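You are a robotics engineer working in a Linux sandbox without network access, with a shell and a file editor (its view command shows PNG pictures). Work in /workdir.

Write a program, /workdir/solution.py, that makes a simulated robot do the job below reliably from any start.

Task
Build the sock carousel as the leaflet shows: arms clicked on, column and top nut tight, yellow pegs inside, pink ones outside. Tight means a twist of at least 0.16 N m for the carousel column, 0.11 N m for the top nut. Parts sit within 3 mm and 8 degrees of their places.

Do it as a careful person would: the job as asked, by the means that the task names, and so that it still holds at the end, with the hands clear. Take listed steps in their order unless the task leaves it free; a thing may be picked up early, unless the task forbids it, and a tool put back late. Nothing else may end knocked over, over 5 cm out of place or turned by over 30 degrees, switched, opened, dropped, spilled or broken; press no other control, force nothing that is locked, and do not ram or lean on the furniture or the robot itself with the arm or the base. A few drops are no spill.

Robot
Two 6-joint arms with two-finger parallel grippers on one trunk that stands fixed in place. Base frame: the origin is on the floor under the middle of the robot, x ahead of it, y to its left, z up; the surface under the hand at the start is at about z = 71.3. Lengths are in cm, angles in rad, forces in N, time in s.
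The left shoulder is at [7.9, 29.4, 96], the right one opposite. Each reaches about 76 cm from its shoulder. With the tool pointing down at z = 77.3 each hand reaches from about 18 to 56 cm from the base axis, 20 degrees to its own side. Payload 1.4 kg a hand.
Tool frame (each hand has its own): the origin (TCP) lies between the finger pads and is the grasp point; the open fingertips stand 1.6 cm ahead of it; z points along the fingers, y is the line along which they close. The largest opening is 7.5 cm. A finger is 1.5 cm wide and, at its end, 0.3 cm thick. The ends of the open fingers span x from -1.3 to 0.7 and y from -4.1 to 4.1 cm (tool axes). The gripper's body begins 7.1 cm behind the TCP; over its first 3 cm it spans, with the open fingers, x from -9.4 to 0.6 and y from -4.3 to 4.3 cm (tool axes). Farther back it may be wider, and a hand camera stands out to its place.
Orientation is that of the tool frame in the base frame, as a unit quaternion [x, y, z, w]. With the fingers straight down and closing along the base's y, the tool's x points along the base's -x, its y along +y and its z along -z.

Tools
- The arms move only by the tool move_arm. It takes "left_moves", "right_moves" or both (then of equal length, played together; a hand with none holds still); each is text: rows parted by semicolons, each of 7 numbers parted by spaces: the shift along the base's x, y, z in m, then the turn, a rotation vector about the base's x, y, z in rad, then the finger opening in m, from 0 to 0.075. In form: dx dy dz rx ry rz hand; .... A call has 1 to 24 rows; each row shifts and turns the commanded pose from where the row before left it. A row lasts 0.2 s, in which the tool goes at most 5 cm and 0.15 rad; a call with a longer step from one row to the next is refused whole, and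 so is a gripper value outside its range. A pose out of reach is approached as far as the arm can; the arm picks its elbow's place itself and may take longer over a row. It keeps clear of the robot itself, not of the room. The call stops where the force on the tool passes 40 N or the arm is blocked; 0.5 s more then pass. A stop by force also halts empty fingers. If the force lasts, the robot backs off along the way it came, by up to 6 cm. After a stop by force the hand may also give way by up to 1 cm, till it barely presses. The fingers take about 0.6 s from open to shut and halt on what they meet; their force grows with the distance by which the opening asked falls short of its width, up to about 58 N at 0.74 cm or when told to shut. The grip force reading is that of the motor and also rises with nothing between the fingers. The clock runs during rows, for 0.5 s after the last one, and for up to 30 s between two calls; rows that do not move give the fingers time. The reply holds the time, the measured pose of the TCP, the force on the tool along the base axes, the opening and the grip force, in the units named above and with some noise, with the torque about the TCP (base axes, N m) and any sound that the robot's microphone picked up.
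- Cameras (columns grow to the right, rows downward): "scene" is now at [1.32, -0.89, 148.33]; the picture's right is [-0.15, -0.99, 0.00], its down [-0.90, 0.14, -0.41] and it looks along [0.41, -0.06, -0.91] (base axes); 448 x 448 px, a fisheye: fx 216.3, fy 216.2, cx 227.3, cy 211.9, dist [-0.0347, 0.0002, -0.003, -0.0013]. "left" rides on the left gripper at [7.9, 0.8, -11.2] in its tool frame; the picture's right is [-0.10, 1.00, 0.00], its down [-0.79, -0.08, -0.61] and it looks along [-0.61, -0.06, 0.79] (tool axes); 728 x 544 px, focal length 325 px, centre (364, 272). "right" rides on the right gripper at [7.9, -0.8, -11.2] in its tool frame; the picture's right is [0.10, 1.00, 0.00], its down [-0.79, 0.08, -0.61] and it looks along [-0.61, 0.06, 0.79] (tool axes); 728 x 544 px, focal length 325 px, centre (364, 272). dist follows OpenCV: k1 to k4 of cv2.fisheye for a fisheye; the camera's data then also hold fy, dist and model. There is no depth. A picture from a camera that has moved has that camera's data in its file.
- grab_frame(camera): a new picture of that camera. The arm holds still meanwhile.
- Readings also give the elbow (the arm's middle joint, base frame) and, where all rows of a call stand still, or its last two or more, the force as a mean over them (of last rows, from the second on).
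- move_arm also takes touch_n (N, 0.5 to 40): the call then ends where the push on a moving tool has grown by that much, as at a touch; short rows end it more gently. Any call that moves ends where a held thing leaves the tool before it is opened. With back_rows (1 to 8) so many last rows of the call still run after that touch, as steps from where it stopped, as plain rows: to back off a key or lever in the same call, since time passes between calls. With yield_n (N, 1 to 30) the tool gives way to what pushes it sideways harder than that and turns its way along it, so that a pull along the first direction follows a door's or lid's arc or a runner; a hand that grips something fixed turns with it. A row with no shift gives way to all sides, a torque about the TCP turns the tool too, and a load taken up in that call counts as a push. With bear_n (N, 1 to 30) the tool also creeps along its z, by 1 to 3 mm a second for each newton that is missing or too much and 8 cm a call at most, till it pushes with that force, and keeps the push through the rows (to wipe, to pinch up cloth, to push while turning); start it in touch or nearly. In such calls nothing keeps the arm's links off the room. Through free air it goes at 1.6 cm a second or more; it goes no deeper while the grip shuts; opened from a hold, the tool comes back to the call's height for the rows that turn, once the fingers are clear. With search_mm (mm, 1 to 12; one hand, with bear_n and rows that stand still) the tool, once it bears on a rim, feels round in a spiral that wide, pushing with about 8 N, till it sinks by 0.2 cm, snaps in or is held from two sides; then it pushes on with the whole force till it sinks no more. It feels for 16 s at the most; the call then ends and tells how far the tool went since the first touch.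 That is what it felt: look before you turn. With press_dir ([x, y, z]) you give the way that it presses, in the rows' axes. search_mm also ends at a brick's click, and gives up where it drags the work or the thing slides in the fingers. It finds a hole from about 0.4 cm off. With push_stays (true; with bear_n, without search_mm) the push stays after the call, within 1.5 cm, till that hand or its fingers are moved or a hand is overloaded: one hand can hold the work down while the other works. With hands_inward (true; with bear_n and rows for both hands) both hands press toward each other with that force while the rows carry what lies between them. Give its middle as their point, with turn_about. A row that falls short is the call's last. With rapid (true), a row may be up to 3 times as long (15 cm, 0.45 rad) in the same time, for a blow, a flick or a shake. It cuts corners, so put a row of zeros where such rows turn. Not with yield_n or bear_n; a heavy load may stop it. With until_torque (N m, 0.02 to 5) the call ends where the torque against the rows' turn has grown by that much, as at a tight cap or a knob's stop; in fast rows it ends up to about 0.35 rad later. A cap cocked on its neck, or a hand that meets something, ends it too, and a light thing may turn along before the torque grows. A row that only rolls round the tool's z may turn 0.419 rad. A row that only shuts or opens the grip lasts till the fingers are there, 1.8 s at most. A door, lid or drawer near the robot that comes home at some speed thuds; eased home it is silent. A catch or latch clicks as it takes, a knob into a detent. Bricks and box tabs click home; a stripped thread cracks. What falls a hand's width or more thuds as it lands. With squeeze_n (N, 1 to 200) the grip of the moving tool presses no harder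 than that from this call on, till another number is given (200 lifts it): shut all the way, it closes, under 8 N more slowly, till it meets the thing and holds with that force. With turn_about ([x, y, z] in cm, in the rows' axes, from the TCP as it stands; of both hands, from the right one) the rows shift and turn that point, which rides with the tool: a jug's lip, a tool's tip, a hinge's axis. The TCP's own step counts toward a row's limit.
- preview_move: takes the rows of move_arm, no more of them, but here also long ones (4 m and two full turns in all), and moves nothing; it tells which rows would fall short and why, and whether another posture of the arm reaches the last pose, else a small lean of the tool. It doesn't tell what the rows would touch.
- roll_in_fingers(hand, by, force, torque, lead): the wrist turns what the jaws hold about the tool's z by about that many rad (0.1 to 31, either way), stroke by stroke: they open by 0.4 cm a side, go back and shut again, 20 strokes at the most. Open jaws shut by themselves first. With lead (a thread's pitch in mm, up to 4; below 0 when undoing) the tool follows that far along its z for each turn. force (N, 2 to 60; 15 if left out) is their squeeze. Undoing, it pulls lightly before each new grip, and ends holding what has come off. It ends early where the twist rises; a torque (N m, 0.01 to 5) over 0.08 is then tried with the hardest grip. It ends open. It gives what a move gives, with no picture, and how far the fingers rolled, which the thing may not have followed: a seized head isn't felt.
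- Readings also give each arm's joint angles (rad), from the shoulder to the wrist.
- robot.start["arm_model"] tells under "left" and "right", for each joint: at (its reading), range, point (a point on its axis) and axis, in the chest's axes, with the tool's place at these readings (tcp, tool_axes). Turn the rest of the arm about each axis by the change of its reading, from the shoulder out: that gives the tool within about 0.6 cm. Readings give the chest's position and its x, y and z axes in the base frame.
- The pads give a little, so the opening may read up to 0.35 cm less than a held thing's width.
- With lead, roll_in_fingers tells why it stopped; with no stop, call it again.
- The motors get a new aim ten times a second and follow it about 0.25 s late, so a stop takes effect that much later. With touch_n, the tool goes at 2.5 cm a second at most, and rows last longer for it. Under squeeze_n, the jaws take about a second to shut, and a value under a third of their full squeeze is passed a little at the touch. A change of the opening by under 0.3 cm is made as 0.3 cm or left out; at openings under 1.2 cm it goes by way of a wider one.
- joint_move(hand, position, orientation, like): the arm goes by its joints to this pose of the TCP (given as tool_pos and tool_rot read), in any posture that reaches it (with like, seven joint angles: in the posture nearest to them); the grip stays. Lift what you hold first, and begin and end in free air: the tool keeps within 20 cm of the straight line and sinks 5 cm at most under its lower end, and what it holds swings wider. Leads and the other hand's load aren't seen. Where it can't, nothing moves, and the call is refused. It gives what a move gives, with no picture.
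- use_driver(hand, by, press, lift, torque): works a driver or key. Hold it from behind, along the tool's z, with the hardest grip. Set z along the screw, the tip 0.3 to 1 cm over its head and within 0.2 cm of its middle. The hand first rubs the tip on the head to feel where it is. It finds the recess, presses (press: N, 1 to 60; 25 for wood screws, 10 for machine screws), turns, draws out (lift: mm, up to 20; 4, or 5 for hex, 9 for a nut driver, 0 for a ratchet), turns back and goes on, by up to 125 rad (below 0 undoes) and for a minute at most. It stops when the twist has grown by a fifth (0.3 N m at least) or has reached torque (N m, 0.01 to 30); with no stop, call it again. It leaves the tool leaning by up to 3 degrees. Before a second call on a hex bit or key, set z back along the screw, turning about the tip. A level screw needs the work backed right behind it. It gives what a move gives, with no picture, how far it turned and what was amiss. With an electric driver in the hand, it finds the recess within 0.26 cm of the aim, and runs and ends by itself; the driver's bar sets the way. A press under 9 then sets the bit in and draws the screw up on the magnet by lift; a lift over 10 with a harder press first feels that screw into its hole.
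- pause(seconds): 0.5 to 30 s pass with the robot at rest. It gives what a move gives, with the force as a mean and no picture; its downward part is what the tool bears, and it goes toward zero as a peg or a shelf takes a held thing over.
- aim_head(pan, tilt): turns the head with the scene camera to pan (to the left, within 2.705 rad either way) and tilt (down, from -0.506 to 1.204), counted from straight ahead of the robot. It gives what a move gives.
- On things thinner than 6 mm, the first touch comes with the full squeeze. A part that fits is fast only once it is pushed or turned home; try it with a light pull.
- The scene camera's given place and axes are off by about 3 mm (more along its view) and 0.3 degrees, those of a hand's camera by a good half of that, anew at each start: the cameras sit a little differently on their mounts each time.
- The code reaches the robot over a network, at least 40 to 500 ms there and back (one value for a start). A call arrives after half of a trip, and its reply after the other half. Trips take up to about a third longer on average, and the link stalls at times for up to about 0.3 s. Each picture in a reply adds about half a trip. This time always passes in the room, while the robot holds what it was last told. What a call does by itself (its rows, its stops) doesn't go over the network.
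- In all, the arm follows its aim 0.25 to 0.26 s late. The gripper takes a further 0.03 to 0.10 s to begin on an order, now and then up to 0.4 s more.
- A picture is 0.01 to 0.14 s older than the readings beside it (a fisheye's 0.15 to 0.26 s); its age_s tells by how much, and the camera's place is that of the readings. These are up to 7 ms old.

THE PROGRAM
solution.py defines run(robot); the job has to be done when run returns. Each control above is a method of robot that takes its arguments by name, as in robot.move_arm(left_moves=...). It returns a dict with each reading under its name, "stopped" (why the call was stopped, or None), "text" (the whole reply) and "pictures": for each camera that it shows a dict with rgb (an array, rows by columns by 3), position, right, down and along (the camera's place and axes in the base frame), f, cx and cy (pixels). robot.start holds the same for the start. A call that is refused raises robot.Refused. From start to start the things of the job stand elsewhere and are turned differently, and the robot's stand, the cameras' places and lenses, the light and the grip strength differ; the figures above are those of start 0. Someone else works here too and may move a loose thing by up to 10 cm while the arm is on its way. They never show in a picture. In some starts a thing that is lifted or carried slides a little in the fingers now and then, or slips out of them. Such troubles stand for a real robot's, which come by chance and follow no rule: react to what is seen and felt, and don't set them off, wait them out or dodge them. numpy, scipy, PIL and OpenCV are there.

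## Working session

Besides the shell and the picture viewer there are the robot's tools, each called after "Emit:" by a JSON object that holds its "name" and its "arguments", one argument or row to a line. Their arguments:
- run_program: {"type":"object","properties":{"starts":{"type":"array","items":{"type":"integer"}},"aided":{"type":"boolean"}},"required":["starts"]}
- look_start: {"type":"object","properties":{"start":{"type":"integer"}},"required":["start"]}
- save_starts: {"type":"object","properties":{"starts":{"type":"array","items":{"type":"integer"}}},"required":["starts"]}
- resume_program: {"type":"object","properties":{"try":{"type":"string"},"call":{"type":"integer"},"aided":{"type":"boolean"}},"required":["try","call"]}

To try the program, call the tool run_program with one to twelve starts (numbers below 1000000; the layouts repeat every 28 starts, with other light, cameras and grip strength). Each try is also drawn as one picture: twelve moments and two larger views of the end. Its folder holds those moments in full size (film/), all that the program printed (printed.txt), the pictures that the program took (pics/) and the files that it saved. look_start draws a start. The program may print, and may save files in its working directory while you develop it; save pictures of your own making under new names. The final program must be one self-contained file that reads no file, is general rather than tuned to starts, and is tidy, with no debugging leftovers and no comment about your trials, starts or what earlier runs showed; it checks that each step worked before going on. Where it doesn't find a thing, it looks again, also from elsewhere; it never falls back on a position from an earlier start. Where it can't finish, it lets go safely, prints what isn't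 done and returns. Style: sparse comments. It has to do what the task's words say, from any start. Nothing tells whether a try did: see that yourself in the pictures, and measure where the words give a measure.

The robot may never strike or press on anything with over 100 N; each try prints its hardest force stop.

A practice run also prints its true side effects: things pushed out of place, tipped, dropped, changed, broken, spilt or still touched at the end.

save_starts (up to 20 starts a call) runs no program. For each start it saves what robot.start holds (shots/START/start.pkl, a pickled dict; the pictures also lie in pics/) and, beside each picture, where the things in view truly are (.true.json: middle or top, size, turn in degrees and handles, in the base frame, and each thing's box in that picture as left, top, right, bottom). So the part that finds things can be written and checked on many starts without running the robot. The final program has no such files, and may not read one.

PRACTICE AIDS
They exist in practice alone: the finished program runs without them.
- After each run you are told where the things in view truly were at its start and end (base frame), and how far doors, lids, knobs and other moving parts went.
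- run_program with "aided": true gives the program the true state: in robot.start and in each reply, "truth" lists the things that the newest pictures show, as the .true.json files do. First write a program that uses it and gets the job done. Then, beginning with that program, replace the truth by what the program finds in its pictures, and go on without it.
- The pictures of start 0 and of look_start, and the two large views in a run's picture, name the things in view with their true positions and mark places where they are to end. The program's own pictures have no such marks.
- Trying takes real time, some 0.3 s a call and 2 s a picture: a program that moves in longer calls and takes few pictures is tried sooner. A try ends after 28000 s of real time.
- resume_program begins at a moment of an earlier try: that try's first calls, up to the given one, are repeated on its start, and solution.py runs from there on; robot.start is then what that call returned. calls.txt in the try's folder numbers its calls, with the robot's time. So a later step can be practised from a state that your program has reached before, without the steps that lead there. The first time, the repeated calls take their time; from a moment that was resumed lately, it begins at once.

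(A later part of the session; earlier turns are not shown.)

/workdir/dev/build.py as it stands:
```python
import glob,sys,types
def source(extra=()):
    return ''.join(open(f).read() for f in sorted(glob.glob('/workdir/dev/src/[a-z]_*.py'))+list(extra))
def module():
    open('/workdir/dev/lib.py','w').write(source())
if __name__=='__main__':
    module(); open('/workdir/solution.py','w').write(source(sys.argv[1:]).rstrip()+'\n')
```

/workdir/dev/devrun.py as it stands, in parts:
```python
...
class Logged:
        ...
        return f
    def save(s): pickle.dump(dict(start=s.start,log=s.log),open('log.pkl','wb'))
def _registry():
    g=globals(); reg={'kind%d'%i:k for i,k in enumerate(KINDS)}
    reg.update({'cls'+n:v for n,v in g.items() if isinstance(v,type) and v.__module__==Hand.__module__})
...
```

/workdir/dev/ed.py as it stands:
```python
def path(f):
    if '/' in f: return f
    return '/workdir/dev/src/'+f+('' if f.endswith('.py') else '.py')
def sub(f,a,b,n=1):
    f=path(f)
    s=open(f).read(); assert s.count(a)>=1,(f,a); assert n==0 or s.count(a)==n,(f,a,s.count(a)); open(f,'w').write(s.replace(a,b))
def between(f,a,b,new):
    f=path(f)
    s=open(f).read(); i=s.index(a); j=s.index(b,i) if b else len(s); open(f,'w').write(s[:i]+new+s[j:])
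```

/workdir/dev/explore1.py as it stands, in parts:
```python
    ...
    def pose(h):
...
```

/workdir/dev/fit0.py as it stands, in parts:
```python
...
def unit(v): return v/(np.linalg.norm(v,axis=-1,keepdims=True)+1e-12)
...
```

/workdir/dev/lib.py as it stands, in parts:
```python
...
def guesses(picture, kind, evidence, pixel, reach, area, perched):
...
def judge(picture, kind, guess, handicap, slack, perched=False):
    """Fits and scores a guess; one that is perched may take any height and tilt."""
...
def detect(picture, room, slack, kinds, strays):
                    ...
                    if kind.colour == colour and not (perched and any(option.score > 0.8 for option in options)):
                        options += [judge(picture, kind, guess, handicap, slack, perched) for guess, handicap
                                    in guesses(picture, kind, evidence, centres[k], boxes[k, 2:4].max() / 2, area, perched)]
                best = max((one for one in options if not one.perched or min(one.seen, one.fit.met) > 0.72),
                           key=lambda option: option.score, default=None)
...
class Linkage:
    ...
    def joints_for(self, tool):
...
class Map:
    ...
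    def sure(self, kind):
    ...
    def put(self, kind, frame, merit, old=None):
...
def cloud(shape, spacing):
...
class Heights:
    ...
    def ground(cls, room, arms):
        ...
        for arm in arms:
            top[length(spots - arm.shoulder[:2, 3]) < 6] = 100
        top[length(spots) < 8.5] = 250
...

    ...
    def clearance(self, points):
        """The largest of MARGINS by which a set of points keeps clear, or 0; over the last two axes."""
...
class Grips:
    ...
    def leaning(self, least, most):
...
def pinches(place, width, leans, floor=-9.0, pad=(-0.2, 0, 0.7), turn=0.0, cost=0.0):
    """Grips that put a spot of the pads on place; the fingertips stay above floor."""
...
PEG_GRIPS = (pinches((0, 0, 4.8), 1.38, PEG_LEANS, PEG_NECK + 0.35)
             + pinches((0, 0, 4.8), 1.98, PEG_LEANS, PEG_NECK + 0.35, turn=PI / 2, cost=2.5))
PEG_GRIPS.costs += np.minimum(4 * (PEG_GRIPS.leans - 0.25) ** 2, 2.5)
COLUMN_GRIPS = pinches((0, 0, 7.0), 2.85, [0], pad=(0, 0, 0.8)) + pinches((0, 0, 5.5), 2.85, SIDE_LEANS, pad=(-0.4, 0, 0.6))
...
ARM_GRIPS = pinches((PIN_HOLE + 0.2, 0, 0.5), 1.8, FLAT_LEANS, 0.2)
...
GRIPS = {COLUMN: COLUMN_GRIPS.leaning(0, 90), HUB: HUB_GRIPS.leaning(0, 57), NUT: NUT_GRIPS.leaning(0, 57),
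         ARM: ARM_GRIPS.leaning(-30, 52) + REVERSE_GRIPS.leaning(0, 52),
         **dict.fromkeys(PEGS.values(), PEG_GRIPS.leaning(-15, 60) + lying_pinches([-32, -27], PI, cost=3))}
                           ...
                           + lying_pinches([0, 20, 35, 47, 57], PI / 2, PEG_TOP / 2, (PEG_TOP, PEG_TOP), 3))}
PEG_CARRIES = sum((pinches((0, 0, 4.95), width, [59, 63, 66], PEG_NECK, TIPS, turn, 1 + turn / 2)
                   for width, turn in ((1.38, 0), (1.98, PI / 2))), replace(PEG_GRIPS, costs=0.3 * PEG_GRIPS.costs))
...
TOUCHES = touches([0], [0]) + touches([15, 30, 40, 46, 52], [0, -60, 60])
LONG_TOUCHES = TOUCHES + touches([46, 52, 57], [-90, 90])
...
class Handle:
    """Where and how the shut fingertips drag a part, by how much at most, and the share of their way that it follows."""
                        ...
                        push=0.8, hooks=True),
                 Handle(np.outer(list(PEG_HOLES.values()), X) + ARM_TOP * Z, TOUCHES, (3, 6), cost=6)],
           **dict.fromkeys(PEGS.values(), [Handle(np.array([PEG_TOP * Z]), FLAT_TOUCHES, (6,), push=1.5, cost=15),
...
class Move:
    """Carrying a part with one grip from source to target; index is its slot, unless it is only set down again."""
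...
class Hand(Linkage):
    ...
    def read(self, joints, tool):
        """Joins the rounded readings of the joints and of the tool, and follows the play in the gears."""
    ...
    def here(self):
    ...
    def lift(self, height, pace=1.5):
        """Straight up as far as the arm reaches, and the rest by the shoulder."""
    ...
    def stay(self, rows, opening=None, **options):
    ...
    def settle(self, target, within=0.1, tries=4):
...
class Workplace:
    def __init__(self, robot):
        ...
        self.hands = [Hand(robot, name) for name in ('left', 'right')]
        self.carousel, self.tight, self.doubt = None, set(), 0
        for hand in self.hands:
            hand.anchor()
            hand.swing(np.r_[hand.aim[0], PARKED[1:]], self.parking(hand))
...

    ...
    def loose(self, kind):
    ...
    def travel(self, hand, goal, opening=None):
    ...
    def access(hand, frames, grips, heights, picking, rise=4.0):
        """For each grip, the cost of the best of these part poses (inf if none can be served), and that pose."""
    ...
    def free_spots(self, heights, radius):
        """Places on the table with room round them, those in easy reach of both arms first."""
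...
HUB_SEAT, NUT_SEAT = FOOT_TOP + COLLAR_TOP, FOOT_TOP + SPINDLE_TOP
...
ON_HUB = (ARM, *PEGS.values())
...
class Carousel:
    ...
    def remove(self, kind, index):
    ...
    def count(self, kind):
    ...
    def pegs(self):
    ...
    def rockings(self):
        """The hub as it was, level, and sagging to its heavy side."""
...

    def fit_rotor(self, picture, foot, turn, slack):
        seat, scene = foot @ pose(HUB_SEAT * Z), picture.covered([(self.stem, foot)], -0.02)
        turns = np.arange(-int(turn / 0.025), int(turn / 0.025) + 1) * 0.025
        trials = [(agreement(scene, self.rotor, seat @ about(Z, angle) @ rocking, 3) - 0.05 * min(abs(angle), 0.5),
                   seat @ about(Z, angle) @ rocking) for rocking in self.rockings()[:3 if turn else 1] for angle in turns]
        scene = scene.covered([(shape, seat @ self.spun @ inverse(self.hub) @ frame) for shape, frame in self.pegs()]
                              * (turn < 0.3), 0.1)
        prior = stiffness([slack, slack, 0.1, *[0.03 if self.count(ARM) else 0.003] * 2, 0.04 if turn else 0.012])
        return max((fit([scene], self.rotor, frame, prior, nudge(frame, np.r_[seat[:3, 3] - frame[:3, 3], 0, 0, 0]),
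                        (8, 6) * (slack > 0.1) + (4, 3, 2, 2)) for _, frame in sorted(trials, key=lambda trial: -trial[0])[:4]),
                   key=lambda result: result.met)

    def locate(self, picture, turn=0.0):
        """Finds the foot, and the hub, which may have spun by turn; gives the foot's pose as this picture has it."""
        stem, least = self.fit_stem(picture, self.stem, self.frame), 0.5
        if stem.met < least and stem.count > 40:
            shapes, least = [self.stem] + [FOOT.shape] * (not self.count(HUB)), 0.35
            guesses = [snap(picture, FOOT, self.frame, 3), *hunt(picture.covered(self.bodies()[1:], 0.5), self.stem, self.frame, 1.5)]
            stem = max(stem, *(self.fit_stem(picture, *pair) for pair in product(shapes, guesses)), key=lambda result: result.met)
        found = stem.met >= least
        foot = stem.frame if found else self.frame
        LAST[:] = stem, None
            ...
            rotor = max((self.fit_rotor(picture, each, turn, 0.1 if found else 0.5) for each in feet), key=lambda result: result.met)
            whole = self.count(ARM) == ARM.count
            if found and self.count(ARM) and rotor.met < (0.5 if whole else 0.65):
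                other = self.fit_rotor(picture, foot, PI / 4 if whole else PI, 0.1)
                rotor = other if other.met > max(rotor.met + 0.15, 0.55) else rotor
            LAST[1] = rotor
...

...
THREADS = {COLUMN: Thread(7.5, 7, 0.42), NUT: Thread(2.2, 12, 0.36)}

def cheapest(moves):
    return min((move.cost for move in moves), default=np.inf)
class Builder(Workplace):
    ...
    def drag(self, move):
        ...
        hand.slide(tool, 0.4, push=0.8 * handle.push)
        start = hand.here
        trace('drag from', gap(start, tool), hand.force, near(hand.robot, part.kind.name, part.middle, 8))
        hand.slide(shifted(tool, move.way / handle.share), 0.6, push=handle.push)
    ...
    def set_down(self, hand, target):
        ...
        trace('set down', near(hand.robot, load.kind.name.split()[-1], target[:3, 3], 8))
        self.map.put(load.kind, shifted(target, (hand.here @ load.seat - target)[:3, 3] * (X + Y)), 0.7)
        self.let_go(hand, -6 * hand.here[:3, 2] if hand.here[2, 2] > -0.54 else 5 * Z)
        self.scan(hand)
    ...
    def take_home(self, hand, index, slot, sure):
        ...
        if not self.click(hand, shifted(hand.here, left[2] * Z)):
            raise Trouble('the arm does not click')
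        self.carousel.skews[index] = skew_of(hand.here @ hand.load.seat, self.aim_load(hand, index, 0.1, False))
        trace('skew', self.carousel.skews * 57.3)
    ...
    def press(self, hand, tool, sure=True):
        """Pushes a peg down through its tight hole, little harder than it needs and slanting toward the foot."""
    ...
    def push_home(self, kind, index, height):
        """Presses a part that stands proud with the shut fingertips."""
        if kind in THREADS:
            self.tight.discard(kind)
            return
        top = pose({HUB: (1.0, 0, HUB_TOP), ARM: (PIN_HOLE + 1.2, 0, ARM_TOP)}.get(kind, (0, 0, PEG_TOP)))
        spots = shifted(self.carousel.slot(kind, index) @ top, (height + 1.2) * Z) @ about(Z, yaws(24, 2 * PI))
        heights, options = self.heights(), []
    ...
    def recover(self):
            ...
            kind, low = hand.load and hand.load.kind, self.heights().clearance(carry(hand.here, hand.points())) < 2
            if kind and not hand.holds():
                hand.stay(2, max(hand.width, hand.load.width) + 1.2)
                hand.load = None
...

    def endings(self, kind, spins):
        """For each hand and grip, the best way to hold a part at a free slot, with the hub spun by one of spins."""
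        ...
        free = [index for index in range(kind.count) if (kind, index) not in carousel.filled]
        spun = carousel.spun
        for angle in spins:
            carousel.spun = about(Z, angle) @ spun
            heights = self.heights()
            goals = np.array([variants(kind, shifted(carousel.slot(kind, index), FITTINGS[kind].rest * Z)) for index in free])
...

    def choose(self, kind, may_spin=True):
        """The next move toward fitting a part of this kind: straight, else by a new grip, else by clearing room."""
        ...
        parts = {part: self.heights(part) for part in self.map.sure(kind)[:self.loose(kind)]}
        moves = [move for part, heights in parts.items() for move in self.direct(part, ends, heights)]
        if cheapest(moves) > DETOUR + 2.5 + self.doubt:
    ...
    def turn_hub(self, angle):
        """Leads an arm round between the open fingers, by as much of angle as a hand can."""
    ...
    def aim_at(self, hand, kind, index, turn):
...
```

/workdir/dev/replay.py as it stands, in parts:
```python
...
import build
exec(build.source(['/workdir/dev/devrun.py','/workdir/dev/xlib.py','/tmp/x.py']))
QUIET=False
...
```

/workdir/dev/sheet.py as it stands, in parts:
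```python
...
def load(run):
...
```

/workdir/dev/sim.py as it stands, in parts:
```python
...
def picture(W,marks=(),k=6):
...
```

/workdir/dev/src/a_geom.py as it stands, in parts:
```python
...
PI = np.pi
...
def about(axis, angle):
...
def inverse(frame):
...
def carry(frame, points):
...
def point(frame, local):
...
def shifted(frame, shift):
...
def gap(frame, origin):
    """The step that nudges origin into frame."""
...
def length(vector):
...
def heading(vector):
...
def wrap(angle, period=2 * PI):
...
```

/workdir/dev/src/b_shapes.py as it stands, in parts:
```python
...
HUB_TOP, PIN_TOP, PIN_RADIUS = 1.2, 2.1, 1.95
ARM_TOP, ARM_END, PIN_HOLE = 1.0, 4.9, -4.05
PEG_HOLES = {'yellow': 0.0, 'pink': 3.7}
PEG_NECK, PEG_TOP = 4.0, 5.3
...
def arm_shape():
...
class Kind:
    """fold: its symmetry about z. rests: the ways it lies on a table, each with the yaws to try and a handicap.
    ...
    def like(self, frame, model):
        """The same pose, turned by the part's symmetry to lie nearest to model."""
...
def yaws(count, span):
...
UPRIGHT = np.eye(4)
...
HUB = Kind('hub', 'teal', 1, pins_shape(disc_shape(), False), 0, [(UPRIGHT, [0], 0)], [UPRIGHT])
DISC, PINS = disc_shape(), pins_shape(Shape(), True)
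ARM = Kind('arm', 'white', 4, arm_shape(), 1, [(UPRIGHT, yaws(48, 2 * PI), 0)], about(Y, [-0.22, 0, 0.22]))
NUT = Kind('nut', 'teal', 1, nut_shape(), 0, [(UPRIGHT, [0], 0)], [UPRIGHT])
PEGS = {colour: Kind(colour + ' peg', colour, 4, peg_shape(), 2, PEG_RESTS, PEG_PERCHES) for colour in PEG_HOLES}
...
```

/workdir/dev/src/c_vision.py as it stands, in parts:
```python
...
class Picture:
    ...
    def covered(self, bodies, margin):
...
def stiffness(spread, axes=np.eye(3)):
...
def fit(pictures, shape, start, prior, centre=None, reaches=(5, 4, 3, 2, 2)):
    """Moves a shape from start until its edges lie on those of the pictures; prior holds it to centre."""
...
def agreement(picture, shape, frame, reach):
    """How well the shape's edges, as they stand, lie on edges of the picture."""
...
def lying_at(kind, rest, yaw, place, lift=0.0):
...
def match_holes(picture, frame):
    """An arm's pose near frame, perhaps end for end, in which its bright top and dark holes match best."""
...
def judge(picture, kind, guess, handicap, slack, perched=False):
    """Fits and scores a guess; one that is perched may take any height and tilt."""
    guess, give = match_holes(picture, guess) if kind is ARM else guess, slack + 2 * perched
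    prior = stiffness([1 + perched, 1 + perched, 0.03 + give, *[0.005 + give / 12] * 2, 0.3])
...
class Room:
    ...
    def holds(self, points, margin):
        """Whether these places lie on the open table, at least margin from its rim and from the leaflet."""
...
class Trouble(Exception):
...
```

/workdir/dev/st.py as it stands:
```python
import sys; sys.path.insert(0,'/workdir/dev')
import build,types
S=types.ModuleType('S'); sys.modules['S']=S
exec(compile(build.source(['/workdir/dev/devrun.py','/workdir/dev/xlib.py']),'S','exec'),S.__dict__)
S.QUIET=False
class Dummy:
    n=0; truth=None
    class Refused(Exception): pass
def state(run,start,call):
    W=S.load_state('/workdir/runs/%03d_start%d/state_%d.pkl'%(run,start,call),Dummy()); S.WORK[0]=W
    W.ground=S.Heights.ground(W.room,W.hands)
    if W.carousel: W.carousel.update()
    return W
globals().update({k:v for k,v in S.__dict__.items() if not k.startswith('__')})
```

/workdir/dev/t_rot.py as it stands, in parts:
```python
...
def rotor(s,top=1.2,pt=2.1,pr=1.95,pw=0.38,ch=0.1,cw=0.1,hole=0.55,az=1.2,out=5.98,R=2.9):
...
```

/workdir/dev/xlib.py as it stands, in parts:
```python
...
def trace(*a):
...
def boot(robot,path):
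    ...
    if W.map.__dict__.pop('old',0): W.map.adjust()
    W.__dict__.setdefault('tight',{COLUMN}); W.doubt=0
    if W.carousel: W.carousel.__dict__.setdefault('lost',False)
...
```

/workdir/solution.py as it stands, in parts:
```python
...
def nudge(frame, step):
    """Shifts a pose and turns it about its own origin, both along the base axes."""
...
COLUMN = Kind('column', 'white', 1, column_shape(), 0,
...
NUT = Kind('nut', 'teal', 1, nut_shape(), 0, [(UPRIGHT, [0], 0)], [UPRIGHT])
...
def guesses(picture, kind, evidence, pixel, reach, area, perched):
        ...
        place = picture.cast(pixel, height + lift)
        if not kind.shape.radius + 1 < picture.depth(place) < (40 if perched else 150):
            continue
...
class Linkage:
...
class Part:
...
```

```bash
cd /workdir && cp -r dev/src dev/src061 && cat > /tmp/e.py <<'E'
from ed import *
# rotor
between('h_build','    def fit_rotor(self, picture, foot, turn, slack):','    def locate(self','''    def fit_rotor(self, picture, foot, turn, slack):
        seat, scene = foot @ pose(HUB_SEAT * Z), picture.covered([(self.stem, foot)], -0.02)
        turns = np.arange(-int(turn / 0.025), int(turn / 0.025) + 1) * 0.025
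        trials = [(agreement(scene, self.rotor, seat @ about(Z, angle) @ rocking, 3) - 0.05 * min(abs(angle), 0.5),
                   seat @ about(Z, angle) @ rocking) for rocking in self.rockings()[:3 if turn else 1] for angle in turns]
        scene = scene.covered([(shape, seat @ self.spun @ inverse(self.hub) @ frame) for shape, frame in self.pegs()]
                              * (turn < 0.3), 0.1)
        prior = stiffness([slack, slack, 0.1, *[0.03 if self.count(ARM) else 0.003] * 2, 0.04 if turn else 0.012])

        def fit_from(frame):
            centre = shifted(frame, (seat - frame)[:3, 3])
            return fit([scene], self.rotor, frame, prior, centre, (8, 6) * (slack > 0.1) + (4, 3, 2, 2))
        best = max((fit_from(frame) for _, frame in sorted(trials, key=lambda trial: -trial[0])[:4]), key=lambda one: one.met)
        if best.met > 0.8 or self.count(ARM) in (0, ARM.count):
            return best
        # a quarter turn off, most arms still match
        return max([best] + [fit_from(best.frame @ about(Z, angle)) for angle in yaws(4, 2 * PI)[1:]],
                   key=lambda one: (one.met - 0.4) * one.count - 20 * abs(gap(one.frame, self.hub)[5]))

''')
sub('h_build','        found = stem.met >= least\n','        found = stem.met >= least and stem.count > 15\n')
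sub('h_build','''                other = self.fit_rotor(picture, foot, PI / 4 if whole else PI, 0.1)
''','''                other = self.fit_rotor(picture, foot, PI / 4, 0.1)
''')
sub('h_build','''            whole = self.count(ARM) == ARM.count
            if found and self.count(ARM) and rotor.met < (0.5 if whole else 0.65):
                other = self.fit_rotor(picture, foot, PI / 4, 0.1)
''','''            whole = self.count(ARM) == ARM.count
            if found and self.count(ARM) and rotor.met < (0.5 if whole else 0.65):
                other = self.fit_rotor(picture, foot, PI / 4 if whole else PI, 0.1)
''')
sub('h_build','        if best.met > 0.8 or self.count(ARM) in (0, ARM.count):','        if best.met > 0.8 and turn < 1 or self.count(ARM) in (0, ARM.count):')
# endings
between('h_build','    def endings(self, kind, spins):','        spun = carousel.spun\n','''    def endings(self, kind, free, grips, may_spin):
        """For each hand and grip, the best way to hold a part at one of the free slots, be it with the hub spun."""
        carousel, best = self.carousel, {}
''')
sub('h_build','''        for angle in spins:
            carousel.spun = about(Z, angle) @ spun
''','''        for angle in wrap(yaws(12, 2 * PI)) if may_spin and kind in ON_HUB and carousel.count(ARM) else [0.0]:
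            carousel.spun = about(Z, angle + heading(spun[:3, 0]))
''')
between('h_build','    def choose(self, kind, may_spin=True):','        moves = [move for part, heights in parts.items()','''    def topplings(self):
        """For each hand and grip, the best way to stand an arm on its end past upright, so that it falls over."""
        heights, body, frames = self.heights(), cloud(ARM.shape, 0.8), []
        for spot, tilt, yaw in product(self.free_spots(heights, 4), (-2.25, -2.0, 2.0, 2.25), yaws(18, 2 * PI)):
            frame = lying_at(ARM, about(Y, tilt), yaw, spot)
            points = carry(fallen(frame), 1.2 * body) + 0.5 * Z
            if heights.clearance(points) >= 1 and self.room.holds(points, 3).all():
                frames.append(frame)
        ends = []
        for hand in self.hands * bool(frames):
            costs, targets = self.access(hand, np.array(frames), END_GRIPS, heights, False)
            ends += [Move(costs[k], None, hand, END_GRIPS[[k]], None, targets[k]) for k in np.flatnonzero(np.isfinite(costs))]
        return ends

    def choose(self, kind, may_spin=True):
        """The next move toward fitting a part of this kind: straight, else by a new grip, else by clearing room."""
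        parts = self.map.sure(kind)[:self.loose(kind)]
        if kind is ARM and self.upturned is not None:
            parts, ends = sorted(parts, key=lambda part: length(part.middle - self.upturned))[:1], self.topplings()
        else:
            free = [index for index in range(kind.count) if (kind, index) not in self.carousel.filled]
            ends = self.endings(kind, free, GRIPS[kind], may_spin)
        if not ends:
            raise Trouble('no hand can put the %s in its place' % kind.name)
        parts = {part: self.heights(part) for part in parts}
''')
sub('h_build','''def cheapest(moves):''','''def fallen(frame):
    """Where an arm comes to lie that is let go while it leans on one end."""
    side = np.sign(frame[2, 0])
    way = unit(side * frame[:3, 0] * (X + Y))
    return lying_at(ARM, UPRIGHT, heading(side * way), point(frame, (-side * ARM_END, 0, ARM_TOP)) + ARM_END * way)


def cheapest(moves):''')
sub('h_build','''        self.map.put(load.kind, shifted(target, (hand.here @ load.seat - target)[:3, 3] * (X + Y)), 0.7)
''','''        frame = shifted(target, (hand.here @ load.seat - target)[:3, 3] * (X + Y))
        if load.kind is ARM and self.upturned is not None:
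            frame, self.upturned = (fallen(frame), None) if frame[2, 2] < -0.2 else (frame, frame[:3, 3])
        self.map.put(load.kind, frame, 0.7)
''')
sub('h_build','''            raise Trouble('the arm does not click')
''','''            if self.tumbled:
                # an arm looks the same from both faces, but it clicks only the right way up
                self.upturned = hand.here[:3, 3]
                hand.failures.pop()
            raise Trouble('the arm does not click')
''')
sub('h_build','''            if kind and not hand.holds():
''','''            self.tumbled |= kind is ARM
            if kind and not hand.holds():
''')
sub('h_build','''        start = hand.here
        trace('drag from\'''','''        start, self.tumbled = hand.here, self.tumbled or part.kind is ARM
        trace('drag from\'''')
sub('g_job','''        self.carousel, self.tight, self.doubt = None, set(), 0
''','''        self.carousel, self.tight, self.doubt = None, set(), 0
        self.tumbled, self.upturned = False, None
''')
sub('e_space','''PEG_CARRIES = sum(''','''END_GRIPS = sum((pinches((x, 0, 0.5), 1.8, [-35, -30, 46, 52, 57], 0.2, turn=turn) for x in (-4.1, 4.1) for turn in (0, PI)),
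                ARM_GRIPS[:0])
PEG_CARRIES = sum(''')
# on edge
sub('b_shapes',"ARM = Kind('arm', 'white', 4, arm_shape(), 1, [(UPRIGHT, yaws(48, 2 * PI), 0)], about(Y, [-0.22, 0, 0.22]))",
"""ARM_RESTS = [(UPRIGHT, yaws(48, 2 * PI), 0)] + [(about(X, tilt), yaws(24, PI) + turn, 0.05)
                                                for tilt in (-PI / 2, PI / 2) for turn in (0, PI)]
ARM = Kind('arm', 'white', 4, arm_shape(), 1, ARM_RESTS, about(Y, [-0.22, 0, 0.22]))""")
sub('c_vision','match_holes(picture, guess) if kind is ARM else guess','match_holes(picture, guess) if kind is ARM and guess[2, 2] > 0.5 else guess')
sub('e_space','''                 Handle(np.outer(list(PEG_HOLES.values()), X) + ARM_TOP * Z, TOUCHES, (3, 6), cost=6)],''',
'''                 Handle(np.outer(list(PEG_HOLES.values()), X) + ARM_TOP * Z, TOUCHES, (3, 6), cost=6),
                 Handle(np.array(list(product([0], (-0.4, 0.4), (-1.5, 2.5)))), LONG_TOUCHES, (4,), push=0, hooks=True, upright=False),
                 Handle(np.array([(0, -0.9, 0.5), (0, 0.9, 0.5)]), LONG_TOUCHES, (3,), cost=6, upright=False)],''')
# shoulder, peg costs
sub('e_space','top[length(spots - arm.shoulder[:2, 3]) < 6] = 100','top[length(spots - arm.shoulder[:2, 3]) < 8.5] = 101.5')
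sub('e_space','PEG_GRIPS.costs += np.minimum(4 * (PEG_GRIPS.leans - 0.25) ** 2, 2.5)','PEG_GRIPS.costs += np.minimum(4 * (PEG_GRIPS.leans - 0.25) ** 2, 2.5) + 3 * (PEG_GRIPS.leans < 0)')
# reseat
sub('h_build','''        """Presses a part that stands proud with the shut fingertips."""
        if kind in THREADS:
            self.tight.discard(kind)
            return
        top = pose({HUB: (1.0, 0, HUB_TOP), ARM: (PIN_HOLE + 1.2, 0, ARM_TOP)}.get(kind, (0, 0, PEG_TOP)))
''','''        """Deals with a part that stands proud."""
        if kind in THREADS:
            self.tight.discard(kind)
        elif kind in PEGS.values():
            self.reseat(kind, index, height)
        else:
            self.poke(kind, index, height)

    def reseat(self, kind, index, height):
        """Takes a peg by its head, which sets it straight, and presses it home."""
        carousel, grips = self.carousel, PEG_GRIPS[PEG_GRIPS.widths < 1.5].leaning(0, 40)
        for may_spin in (True, True, False):
            carousel.filled.remove((kind, index))
            move = min(self.endings(kind, [index], grips, may_spin), key=lambda end: end.cost, default=None)
            carousel.filled.append((kind, index))
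            if not move:
                raise Trouble('no hand can press the %s home' % kind.name)
            if not move.spin:
                break
            self.turn_hub(move.spin)
        hand, grip, opening = move.hand, move.grip.frames[0], move.grip.widths[0] + 1.7
        self.travel(hand, hand.joints_for(shifted(move.target, (height + 2.5) * Z) @ grip), opening)
        tool = kind.like(self.aim_at(hand, kind, index, 0.2), move.target) @ grip
        hand.settle(shifted(tool, (height + 1.7) * Z), 0.2, 3)
        hand.settle(shifted(tool, height * Z), 0.15, 2)
        hand.stay(1, 0, squeeze_n=200)
        self.press(hand, shifted(hand.here, -height * Z))
        hand.stay(2, opening)
        hand.lift(4.5)

    def poke(self, kind, index, height):
        """Presses the hub or an arm with the shut fingertips."""
        top = pose((1.0, 0, HUB_TOP) if kind is HUB else (PIN_HOLE + 1.2, 0, ARM_TOP))
''')
E
dev/py /tmp/e.py && sed -i "s/    if W.carousel: W.carousel.update()/    if W.carousel: W.carousel.update()\n    W.__dict__.setdefault('tumbled',False); W.__dict__.setdefault('upturned',None)/" dev/st.py && sed -i "s/W.__dict__.setdefault('tight',{COLUMN}); W.doubt=0/W.__dict__.setdefault('tumbled',False); W.__dict__.setdefault('upturned',None); W.doubt=0/" dev/xlib.py && cat > /tmp/t.py <<'E'
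from st import *
import time
for key in ((61,48,253),(61,52,303),(61,49,220),(61,46,333),(61,44,319),(60,39,460),(59,26,888),(59,26,733)):
    try: W=state(*key)
    except Exception as e: print(key,e); continue
    t=time.time(); e=W.topplings(); print(key,len(e),'%.1fs'%(time.time()-t),[(x.hand.name[0],round(x.grip.leans[0]*57.3),round(x.cost,1),round(np.arccos(x.target[2,2])*57.3)) for x in e][:14])
    for p in W.map.sure(ARM):
        W.upturned=p.middle; t=time.time(); m=W.choose(ARM)
        print('   ',p.middle,'%.1f'%m.cost,m.hand.name,round(m.grip.leans[0]*57.3),m.grip.widths,round(np.arccos(m.target[2,2].clip(-1,1))*57.3),m.target[:3,3],'%.1fs'%(time.time()-t))
E
dev/py /tmp/t.py 2>&1 | sed 's/np.float64//g'
```

```text
(61, 48, 253) [Errno 2] No such file or directory: '/workdir/runs/061_start48/state_253.pkl'
(61, 52, 303) 8 0.4s [('l', 57, (1.2), 115), ('l', 57, (1.2), 115), ('r', 46, (2.6), 115), ('r', 52, (0.8), 115), ('r', 57, (0.8), 115), ('r', 46, (2.6), 115), ('r', 52, (0.8), 115), ('r', 57, (0.8), 115)]
    [38.57 11.38 74.49] 4.2 left 10 [1.8] 0 [52. 15. 74.] 1.1s
(61, 49, 220) 10 0.2s [('l', 52, (0.8), 115), ('l', 57, (0.7), 115), ('l', 52, (0.8), 115), ('l', 57, (0.7), 115), ('r', 46, (1.7), 115), ('r', 52, (1.1), 115), ('r', 57, (0.8), 115), ('r', 46, (1.7), 115), ('r', 52, (1.1), 115), ('r', 57, (0.8), 115)]
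    [46.12 -2.43 74.49] 1.8 left 52 [1.8] 115 [49.35 12.29 78.87] 0.3s
    [23.92  0.87 74.5 ] 2.0 right 52 [1.8] 115 [27.65 12.29 78.87] 0.2s
    [33.81 -1.89 74.5 ] 4.9 right 20 [1.8] 0 [42.  7. 74.] 1.2s
    [41.51 -6.38 74.49] 5.7 left 30 [1.8] 0 [41.51 -6.38 74.  ] 0.8s
(61, 46, 333) 8 0.4s [('l', 57, (1.3), 115), ('l', 57, (1.3), 115), ('r', 46, (1.1), 115), ('r', 52, (0.9), 115), ('r', 57, (0.9), 115), ('r', 46, (1.1), 115), ('r', 52, (0.9), 115), ('r', 57, (0.9), 115)]
    [38.78 12.43 74.49] 7.4 right 30 [1.8] 0 [38.  4. 74.] 0.7s
(61, 44, 319) 12 0.3s [('l', 46, (1.2), 115), ('l', 52, (1.2), 115), ('l', 57, (1.2), 115), ('l', 46, (1.2), 115), ('l', 52, (1.2), 115), ('l', 57, (1.2), 115), ('r', 46, (2.6), 115), ('r', 52, (1.4), 115), ('r', 57, (1.2), 115), ('r', 46, (2.6), 115), ('r', 52, (1.4), 115), ('r', 57, (1.2), 115)]
    [60.45  0.84 74.5 ] 5.4 right 46 [1.8] 0 [23. 14. 74.] 0.8s
    [29.27 -6.16 74.5 ] 4.5 right 46 [1.8] 115 [22.65 15.29 78.87] 1.1s
(60, 39, 460) [Errno 2] No such file or directory: '/workdir/runs/060_start39/state_460.pkl'
(59, 26, 888) [Errno 2] No such file or directory: '/workdir/runs/059_start26/state_888.pkl'
(59, 26, 733) 6 0.3s [('l', 46, (1.4), 115), ('l', 52, (0.7), 115), ('l', 57, (0.7), 115), ('l', 46, (1.4), 115), ('l', 52, (0.7), 115), ('l', 57, (0.7), 115)]
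    [ 57.76 -23.15  74.5 ] 33.2 right 20 [1.8] 0 [36. -1. 74.] 1.0s
```

```bash
cd /workdir && cat > /tmp/e.py <<'E'
from ed import *
sub('h_build','(-2.25, -2.0, 2.0, 2.25)','(-2.05, -1.92, 1.92, 2.05)')
sub('c_vision','''                        options += [judge(picture, kind, guess, handicap, slack, perched) for guess, handicap
                                    in guesses(picture, kind, evidence, centres[k], boxes[k, 2:4].max() / 2, area, perched)]
''','''                        for guess, handicap in guesses(picture, kind, evidence, centres[k], boxes[k, 2:4].max() / 2, area, perched):
                            options.append(judge(picture, kind, guess, handicap, slack, perched))
                            if kind is ARM and not perched and (kind not in strays or max(one.score for one in options) > 0.88):
                                break
''')
E
dev/py /tmp/e.py
python3 - <<'E'
import re
s=open('/workdir/dev/devrun.py').read()
s=s.replace("""    def save(s): pickle.dump(dict(start=s.start,log=s.log),open('log.pkl','wb'))""","""    def save(s):
        b=pickle.dumps(dict(start=s.start,log=s.log))
        for i in range(0,len(b),35000000): open('log.pkl.%02d'%(i//35000000),'wb').write(b[i:i+35000000])""")
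open('/workdir/dev/devrun.py','w').write(s)
E
grep -n "log.pkl" dev/*.py | grep -v "lib.py\|explore" | cut -c1-220; cat dev/replay.py
```

```text
dev/an1.py:5:L=pickle.load(open('runs/005_start9/log.pkl','rb'))
dev/base.py:43:        pickle.dump(s.log,open('log.pkl','wb'))
dev/devrun.py:17:        for i in range(0,len(b),35000000): open('log.pkl.%02d'%(i//35000000),'wb').write(b[i:i+35000000])
dev/film.py:6:    return d,pickle.load(open(d+'/log.pkl','rb'))
dev/sheet.py:5:    return pickle.load(open(d+'/log.pkl','rb'))
dev/truthdb.py:5:    s=int(d.split('start')[1]); L=pickle.load(open(d+'/log.pkl','rb')); T={}
"""from replay import *; W=replay('41', 'state path'): a robot that gives back the logged replies in their order"""
import sys,glob,os; sys.path.insert(0,'/workdir/dev')
import build
exec(build.source(['/workdir/dev/devrun.py','/workdir/dev/xlib.py','/tmp/x.py']))
QUIET=False
from film import runlog,shots,dec
class End(Exception): pass
class Fake:
    class Refused(Exception): pass
    def __init__(s,L,first=0): s.start=L['start']; s.L=[e for e in L['log'] if e['n']>first]; s.k=0
    def __getattr__(s,name):
        def f(**kw):
            if s.k>=len(s.L): raise End()
            e=s.L[s.k]; s.k+=1
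            if e['kind']!=name: raise End('call %d: %s, logged %s'%(e['n'],name,e['kind']))
            if 'r' not in e: raise s.Refused(e['refused'])
            return undo(e)
        return f
def undo(e):
    r=dict(e['r'])
    if r.get('pictures'): r['pictures']={c:dec(p) for c,p in r['pictures'].items()}
    return r
def replay(run,path=None):
    d,L=runlog(run); os.makedirs('/tmp/rep',exist_ok=True); os.chdir('/tmp/rep')
    if path is None: W=WORK[0]=Builder(Logged(Fake(L))); return W
    if isinstance(path,int): path=d+'/state_%d.pkl'%path
    import re; return boot(Fake(L,int(re.findall(r'(\d+)\.pkl',path)[0])),path)[1]
def at(run,path,call):
    """the state at path, with the hands as they were at call, and that call's picture"""
    W=replay(run,path); d,L=runlog(run); pic=None
    for e in L['log']:
        if W.robot.n<e['n']<=call and 'r' in e:
            r=undo(e)
            if e['kind']!='grab_frame':
                for h in W.hands: h.note(r)
            elif e['n']==call:
                c=e['kw']['camera']; h=W.hands[c=='right']; shot=r['pictures'][c]; W.robot.truth=r.get('truth')
                if c=='scene': return W,None,plan_view(shot)
                h.read(h.reading,camera_pose(shot)@inverse(h.mount)); return W,h,h.develop(shot)
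def tile(ims,nc,name='/workdir/dev/a.png'):
    ims=list(ims)
    while len(ims)%nc: ims.append(0*ims[0])
    cv2.imwrite(name,np.vstack([np.hstack(ims[i:i+nc]) for i in range(0,len(ims),nc)]))
def masks(p):
    im=np.uint8(p.rgb[...,::-1]*0.5)
    for k,c in dict(table=(120,60,0),teal=(200,200,0),pink=(180,100,255),yellow=(0,220,220),wood=(30,90,160),white=(255,255,255)).items(): im[p.masks[k]]=c
    im[~p.free]//=3; return im
def play(run,st,last,loud=False):
    import io,contextlib
    W=replay(run,st); F=W.robot._r; F.L=[e for e in F.L if e['n']<=last]
    with contextlib.redirect_stdout(sys.stdout if loud else io.StringIO()):
        try: W.build()
        except (End,Trouble) as e: err=e
    print(run,W.robot.n,err); return W
def texts(run,first,last):
    for e in runlog(run)[1]['log']:
        if first<=e['n']<=last and e['kind']!='grab_frame':
            if 'r' not in e: print(e['n'],e['refused']); continue
            h='right' if 'right_moves' in e['kw'] or e['kw'].get('hand')=='right' else 'left'
            print(e['n'],h[0],e['r'][h+'_joint angles'],' '.join(l for l in e['r']['text'].split('\n') if not l.startswith(('left_','right_','time','chest','head')))[:200])
```

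```bash
cd /workdir && cat > /tmp/e.py <<'E'
from ed import *
sub('c_vision','< (40 if perched else 150):','< (40 if perched or kind is ARM and handicap else 150):')
sub('c_vision','''(kind not in strays or max(one.score for one in options) > 0.88)''','''(slack > 0.5 or max(one.score for one in options) > 0.88)''')
E
dev/py /tmp/e.py
sed -i "s#    return d,pickle.load(open(d+'/log.pkl','rb'))#    return d,pickle.loads(b''.join(open(f,'rb').read() for f in sorted(glob.glob(d+'/log.pkl*'))))#" dev/film.py; head -3 dev/film.py
cat > /tmp/x.py <<'E'
def compare(W,kind,tag):
    word={ARM:'carousel arm',HUB:'hub',NUT:'nut',COLUMN:'column'}.get(kind,kind.colour)
    T=[t for t in true_things(W.robot,word) if 'thumb' not in t['name']]
    trace('CMP',tag,kind.name,'truth',[(t['centre'],t['yaw'],t['tilt']) for t in T],'map',[(p.middle.round(1).tolist(),round(float(np.arccos(p.frame[2,2].clip(-1,1)))*57.3),round(p.merit,2),p.perched) for p in W.map.of(kind)])
    return T
def drop_test(W,kinds):
    rng=np.random.default_rng(int(W.robot.start['left_tool_pos'][0]*100))
    W.attempt(W.look_round); checkpoint(W)
    def one(kind):
        if not W.search(kind,1,8): return
        parts=W.map.sure(kind); part=parts[rng.integers(len(parts))]
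        moves=W.detours(part,lambda f:0)
        if not moves: return
        move=min(moves,key=lambda m:m.cost+2*rng.random()); hand=move.hand
        trace('move',kind.name,move.cost,hand.name,move.grip.leans,move.grip.costs,move.grip.widths,None,part.middle)
        W.pick(move)
        tool=shifted(hand.here,rng.uniform(0,0.5)*(W.carousel.frame-hand.here)[:3,3]*(X+Y)+rng.uniform(1,7)*Z)
        if kind is ARM:
            axis=(hand.here@hand.load.seat)[:3,0]
            for k in range(20):
                t=nudge(tool,np.r_[0,0,0,rng.choice([-1,1])*rng.uniform(0.7,1.1)*axis])
                if W.heights().arm_clearance(hand,hand.joints_for(t)[None],hand.points())[0]>=1: tool=t; break
        if hand.reaches(tool): W.travel(hand,hand.joints_for(tool))
        hand.stay(2,hand.load.width+0.8); hand.stay(1,0)
        trace('DROP',kind.name,hand.here[:3,3])
        W.recover(); compare(W,kind,'after drop'); checkpoint(W)
    def mend():
        W.search(ARM,4,3)
        odd=[p for p in W.map.sure(ARM) if not p.upright]
        if W.upturned is None and odd:
            part=odd[0]; moves=W.shifts(part,lambda f:W.remoteness(f[:3,3]))+W.detours(part,lambda f:30*(f[2,2]<0.9))
            if not moves: trace('NO MOVE'); return False
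            W.carry_out(min(moves,key=lambda m:m.cost)); compare(W,ARM,'after edge'); return True
        if W.upturned is None:
            T=[t for t in true_things(W.robot,'carousel arm') if t['tilt']>170]
            if not T: return False
            W.upturned=np.array(T[0]['centre'])
        W.carry_out(W.choose(ARM)); compare(W,ARM,'after topple' if W.upturned is None else 'after detour'); return True
    W.upturned=W.map.sure(ARM)[0].middle
    for kind in kinds:
        for k in range(5):
            if not W.attempt(mend): break
            checkpoint(W)
        if W.robot.n>620: break
        W.attempt(one,kind)
E
dev/go "" "" "drop_test(W,[ARM,HUB,ARM,NUT,ARM,COLUMN,PEGS['pink'],ARM,HUB,NUT,PEGS['yellow'],ARM,COLUMN,ARM])"; tail -8 solution.py
```

```text
"""python3 dev/film.py RUN 'call numbers' ncols scale box"""
import pickle,sys,cv2,numpy as np,glob
def runlog(run):
        if W.robot.n>620: break
        W.attempt(one,kind)
def run(robot):
    robot=Logged(robot); W=WORK[0]=Builder(robot)
    try:
        drop_test(W,[ARM,HUB,ARM,NUT,ARM,COLUMN,PEGS['pink'],ARM,HUB,NUT,PEGS['yellow'],ARM,COLUMN,ARM])
    except Exception: traceback.print_exc(file=sys.stdout)
    robot.save()
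```

Emit:
{"name": "run_program", "arguments": {
  "starts": [48,55],
  "aided": true
}}

```text
start 48: the program ran to its end; ended at 374 s after 151 calls; force stops 0; side effects: none; picture: runs/062_start48/film.png
truly, at the start (base frame, cm): weighted carousel foot middle [32.2, 23.9, 75.8], turned -66.0 degrees; carousel hub middle [55.3, 11.5, 75.1], turned 93.0 degrees; carousel arm middle [32.7, 1.6, 74.5], turned 179.0 degrees; carousel arm middle [72.1, -1.7, 74.5], turned -66.0 degrees; carousel arm middle [42.5, 7.1, 74.5], turned -44.0 degrees; carousel arm middle [41.2, 3.7, 74.5], turned -42.0 degrees; yellow sock peg middle [61.6, 4.9, 76.6], turned -96.0 degrees; yellow sock peg middle [65.9, 7.3, 76.6], turned -172.0 degrees; yellow sock peg middle [39.4, -9.3, 76.6], turned -77.0 degrees; yellow sock peg middle [48.2, 17.3, 76.6], turned 10.0 degrees; pink sock peg middle [63.2, 10.0, 76.6], turned -118.0 degrees; pink sock peg middle [46.6, 21.7, 76.6], turned -35.0 degrees; pink sock peg middle [29.5, 7.9, 76.6], turned -123.0 degrees; pink sock peg middle [40.2, -3.8, 76.6], turned 139.0 degrees; carousel column middle [43.8, 12.7, 75.6], turned -54.0 degrees; top nut middle [58.4, -17.2, 75.0], turned -22.0 degrees
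truly, at the end (base frame, cm): weighted carousel foot middle [32.2, 23.9, 75.8], turned -66.0 degrees; carousel hub middle [55.3, 11.5, 75.1], turned 93.0 degrees; carousel arm middle [32.7, 1.6, 74.5], turned 179.0 degrees; carousel arm middle [78.3, 0.5, 74.5], turned -70.0 degrees; carousel arm middle [42.5, 7.1, 74.5], turned -44.0 degrees; carousel arm middle [41.2, 3.7, 74.5], turned -42.0 degrees; yellow sock peg middle [61.6, 4.9, 76.6], turned -96.0 degrees; yellow sock peg middle [65.9, 7.3, 76.6], turned -172.0 degrees; carousel column middle [43.8, 12.7, 75.6], turned -54.0 degrees; top nut middle [58.4, -17.2, 75.0], turned -22.0 degrees; peg block middle [50.9, -5.0, 75.2], turned -45.0 degrees; carousel leaflet middle [59.0, 32.1, 87.3], turned -45.0 degrees; sock middle [42.3, -53.2, 71.8], its own corners (two of the hem, then the upper outer ends) [[60.1, -45.8, 72.2], [39.4, -44.7, 71.5], [26.9, -66.0, 71.6], [34.3, -69.4, 71.7]], the middle of its top edge [46.2, -49.8, 71.5], 100% lying open
Trying again: no hand can take hold of the arm
Trying again: no hand can take hold of the arm
Trying again: no hand can take hold of the arm
Trying again: no hand can take hold of the arm
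Trying again: no hand can take hold of the arm
Trying again: no hand can take hold of the arm
Trying again: no hand can take hold of the arm
Trying again: no hand can take hold of the arm
Trying again: no hand can take hold of the arm
Trying again: no hand can take hold of the arm
Trying again: no hand can take hold of the arm
Trying again: no hand can take hold of the arm
Trying again: no hand can take hold of the arm
Trying again: no hand can take hold of the arm
Traceback (most recent call last):
  File "solution.py", line 2966, in run
    drop_test(W,[ARM,HUB,ARM,NUT,ARM,COLUMN,PEGS['pink'],ARM,HUB,NUT,PEGS['yellow'],ARM,COLUMN,ARM])
    ~~~~~~~~~^^^^^^^^^^^^^^^^^^^^^^^^^^^^^^^^^^^^^^^^^^^^^^^^^^^^^^^^^^^^^^^^^^^^^^^^^^^^^^^^^^^^^^^
  File "solution.py", line 2959, in drop_test
    if not W.attempt(mend): break
           ~~~~~~~~~^^^^^^
  File "solution.py", line 2673, in attempt
    raise Trouble('too many setbacks')
<run_path>.Trouble: too many setbacks

start 55: the program ran to its end; ended at 215 s after 128 calls; force stops 0; side effects: none; picture: runs/062_start55/film.png
truly, at the start (base frame, cm): weighted carousel foot middle [34.2, 18.5, 75.8], turned -54.0 degrees; carousel hub middle [60.9, 0.2, 75.1], turned 139.0 degrees; carousel arm middle [36.4, -14.3, 74.5], turned 132.0 degrees; carousel arm middle [38.2, -2.8, 74.5], turned -44.0 degrees; carousel arm middle [24.1, 4.3, 74.5], turned -79.0 degrees; carousel arm middle [42.4, 5.9, 74.5], turned 53.0 degrees; yellow sock peg middle [44.4, -8.0, 76.6], turned 45.0 degrees; yellow sock peg middle [29.3, 8.0, 76.6], turned 13.0 degrees; yellow sock peg middle [65.6, -18.8, 76.6], turned -136.0 degrees; yellow sock peg middle [70.7, 0.2, 76.6], turned -176.0 degrees; pink sock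 peg middle [55.0, -21.3, 76.6], turned -168.0 degrees; pink sock peg middle [43.5, -22.4, 76.6], turned 61.0 degrees; pink sock peg middle [65.9, -10.9, 76.6], turned 45.0 degrees; pink sock peg middle [30.5, -4.8, 76.6], turned 82.0 degrees; carousel column middle [49.0, 13.6, 79.9], turned 126.0 degrees; top nut middle [48.5, 1.9, 75.0], turned -101.0 degrees
truly, at the end (base frame, cm): weighted carousel foot middle [34.2, 18.5, 75.8], turned -54.0 degrees; carousel hub middle [60.9, 0.2, 75.1], turned 139.0 degrees; carousel arm middle [38.6, 9.7, 74.5], turned -130.0 degrees; carousel arm middle [38.2, -2.8, 74.5], turned -44.0 degrees; carousel arm middle [24.1, 4.3, 74.5], turned -79.0 degrees; carousel arm middle [43.2, 6.5, 74.5], turned 60.0 degrees; yellow sock peg middle [44.4, -8.0, 76.6], turned 45.0 degrees; yellow sock peg middle [29.3, 8.0, 76.6], turned 13.0 degrees; yellow sock peg middle [70.7, 0.2, 76.6], turned -176.0 degrees; carousel column middle [49.0, 13.6, 79.9], turned 126.0 degrees; top nut middle [48.5, 1.9, 75.0], turned -101.0 degrees; peg block middle [50.9, -12.0, 75.2], turned -45.0 degrees; winch leaflet middle [21.8, 67.1, 88.7], turned -45.0 degrees; carousel leaflet middle [58.7, 24.3, 87.3], turned -44.0 degrees; winch plate middle [10.3, 55.5, 77.9], turned -45.0 degrees; thumb nut middle [18.7, 44.9, 74.7], turned 135.0 degrees
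Trying again: the arm is not where it was
Trying again: the arm is not where it was
Trying again: no hand can put the arm in its place
Trying again: no hand can put the arm in its place
Trying again: no hand can put the arm in its place
Trying again: no hand can put the arm in its place
Trying again: no hand can put the arm in its place
Trying again: no hand can put the arm in its place
Trying again: no hand can put the arm in its place
Trying again: no hand can put the arm in its place
Trying again: no hand can put the arm in its place
Trying again: no hand can put the arm in its place
Trying again: no hand can put the arm in its place
Trying again: no hand can put the arm in its place
Trying again: no hand can put the arm in its place
Trying again: no hand can put the arm in its place
Traceback (most recent call last):
  File "solution.py", line 2966, in run
    drop_test(W,[ARM,HUB,ARM,NUT,ARM,COLUMN,PEGS['pink'],ARM,HUB,NUT,PEGS['yellow'],ARM,COLUMN,ARM])
    ~~~~~~~~~^^^^^^^^^^^^^^^^^^^^^^^^^^^^^^^^^^^^^^^^^^^^^^^^^^^^^^^^^^^^^^^^^^^^^^^^^^^^^^^^^^^^^^^
  File "solution.py", line 2959, in drop_test
    if not W.attempt(mend): break
           ~~~~~~~~~^^^^^^
  File "solution.py", line 2673, in attempt
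    raise Trouble('too many setbacks')
<run_path>.Trouble: too many setbacks
```

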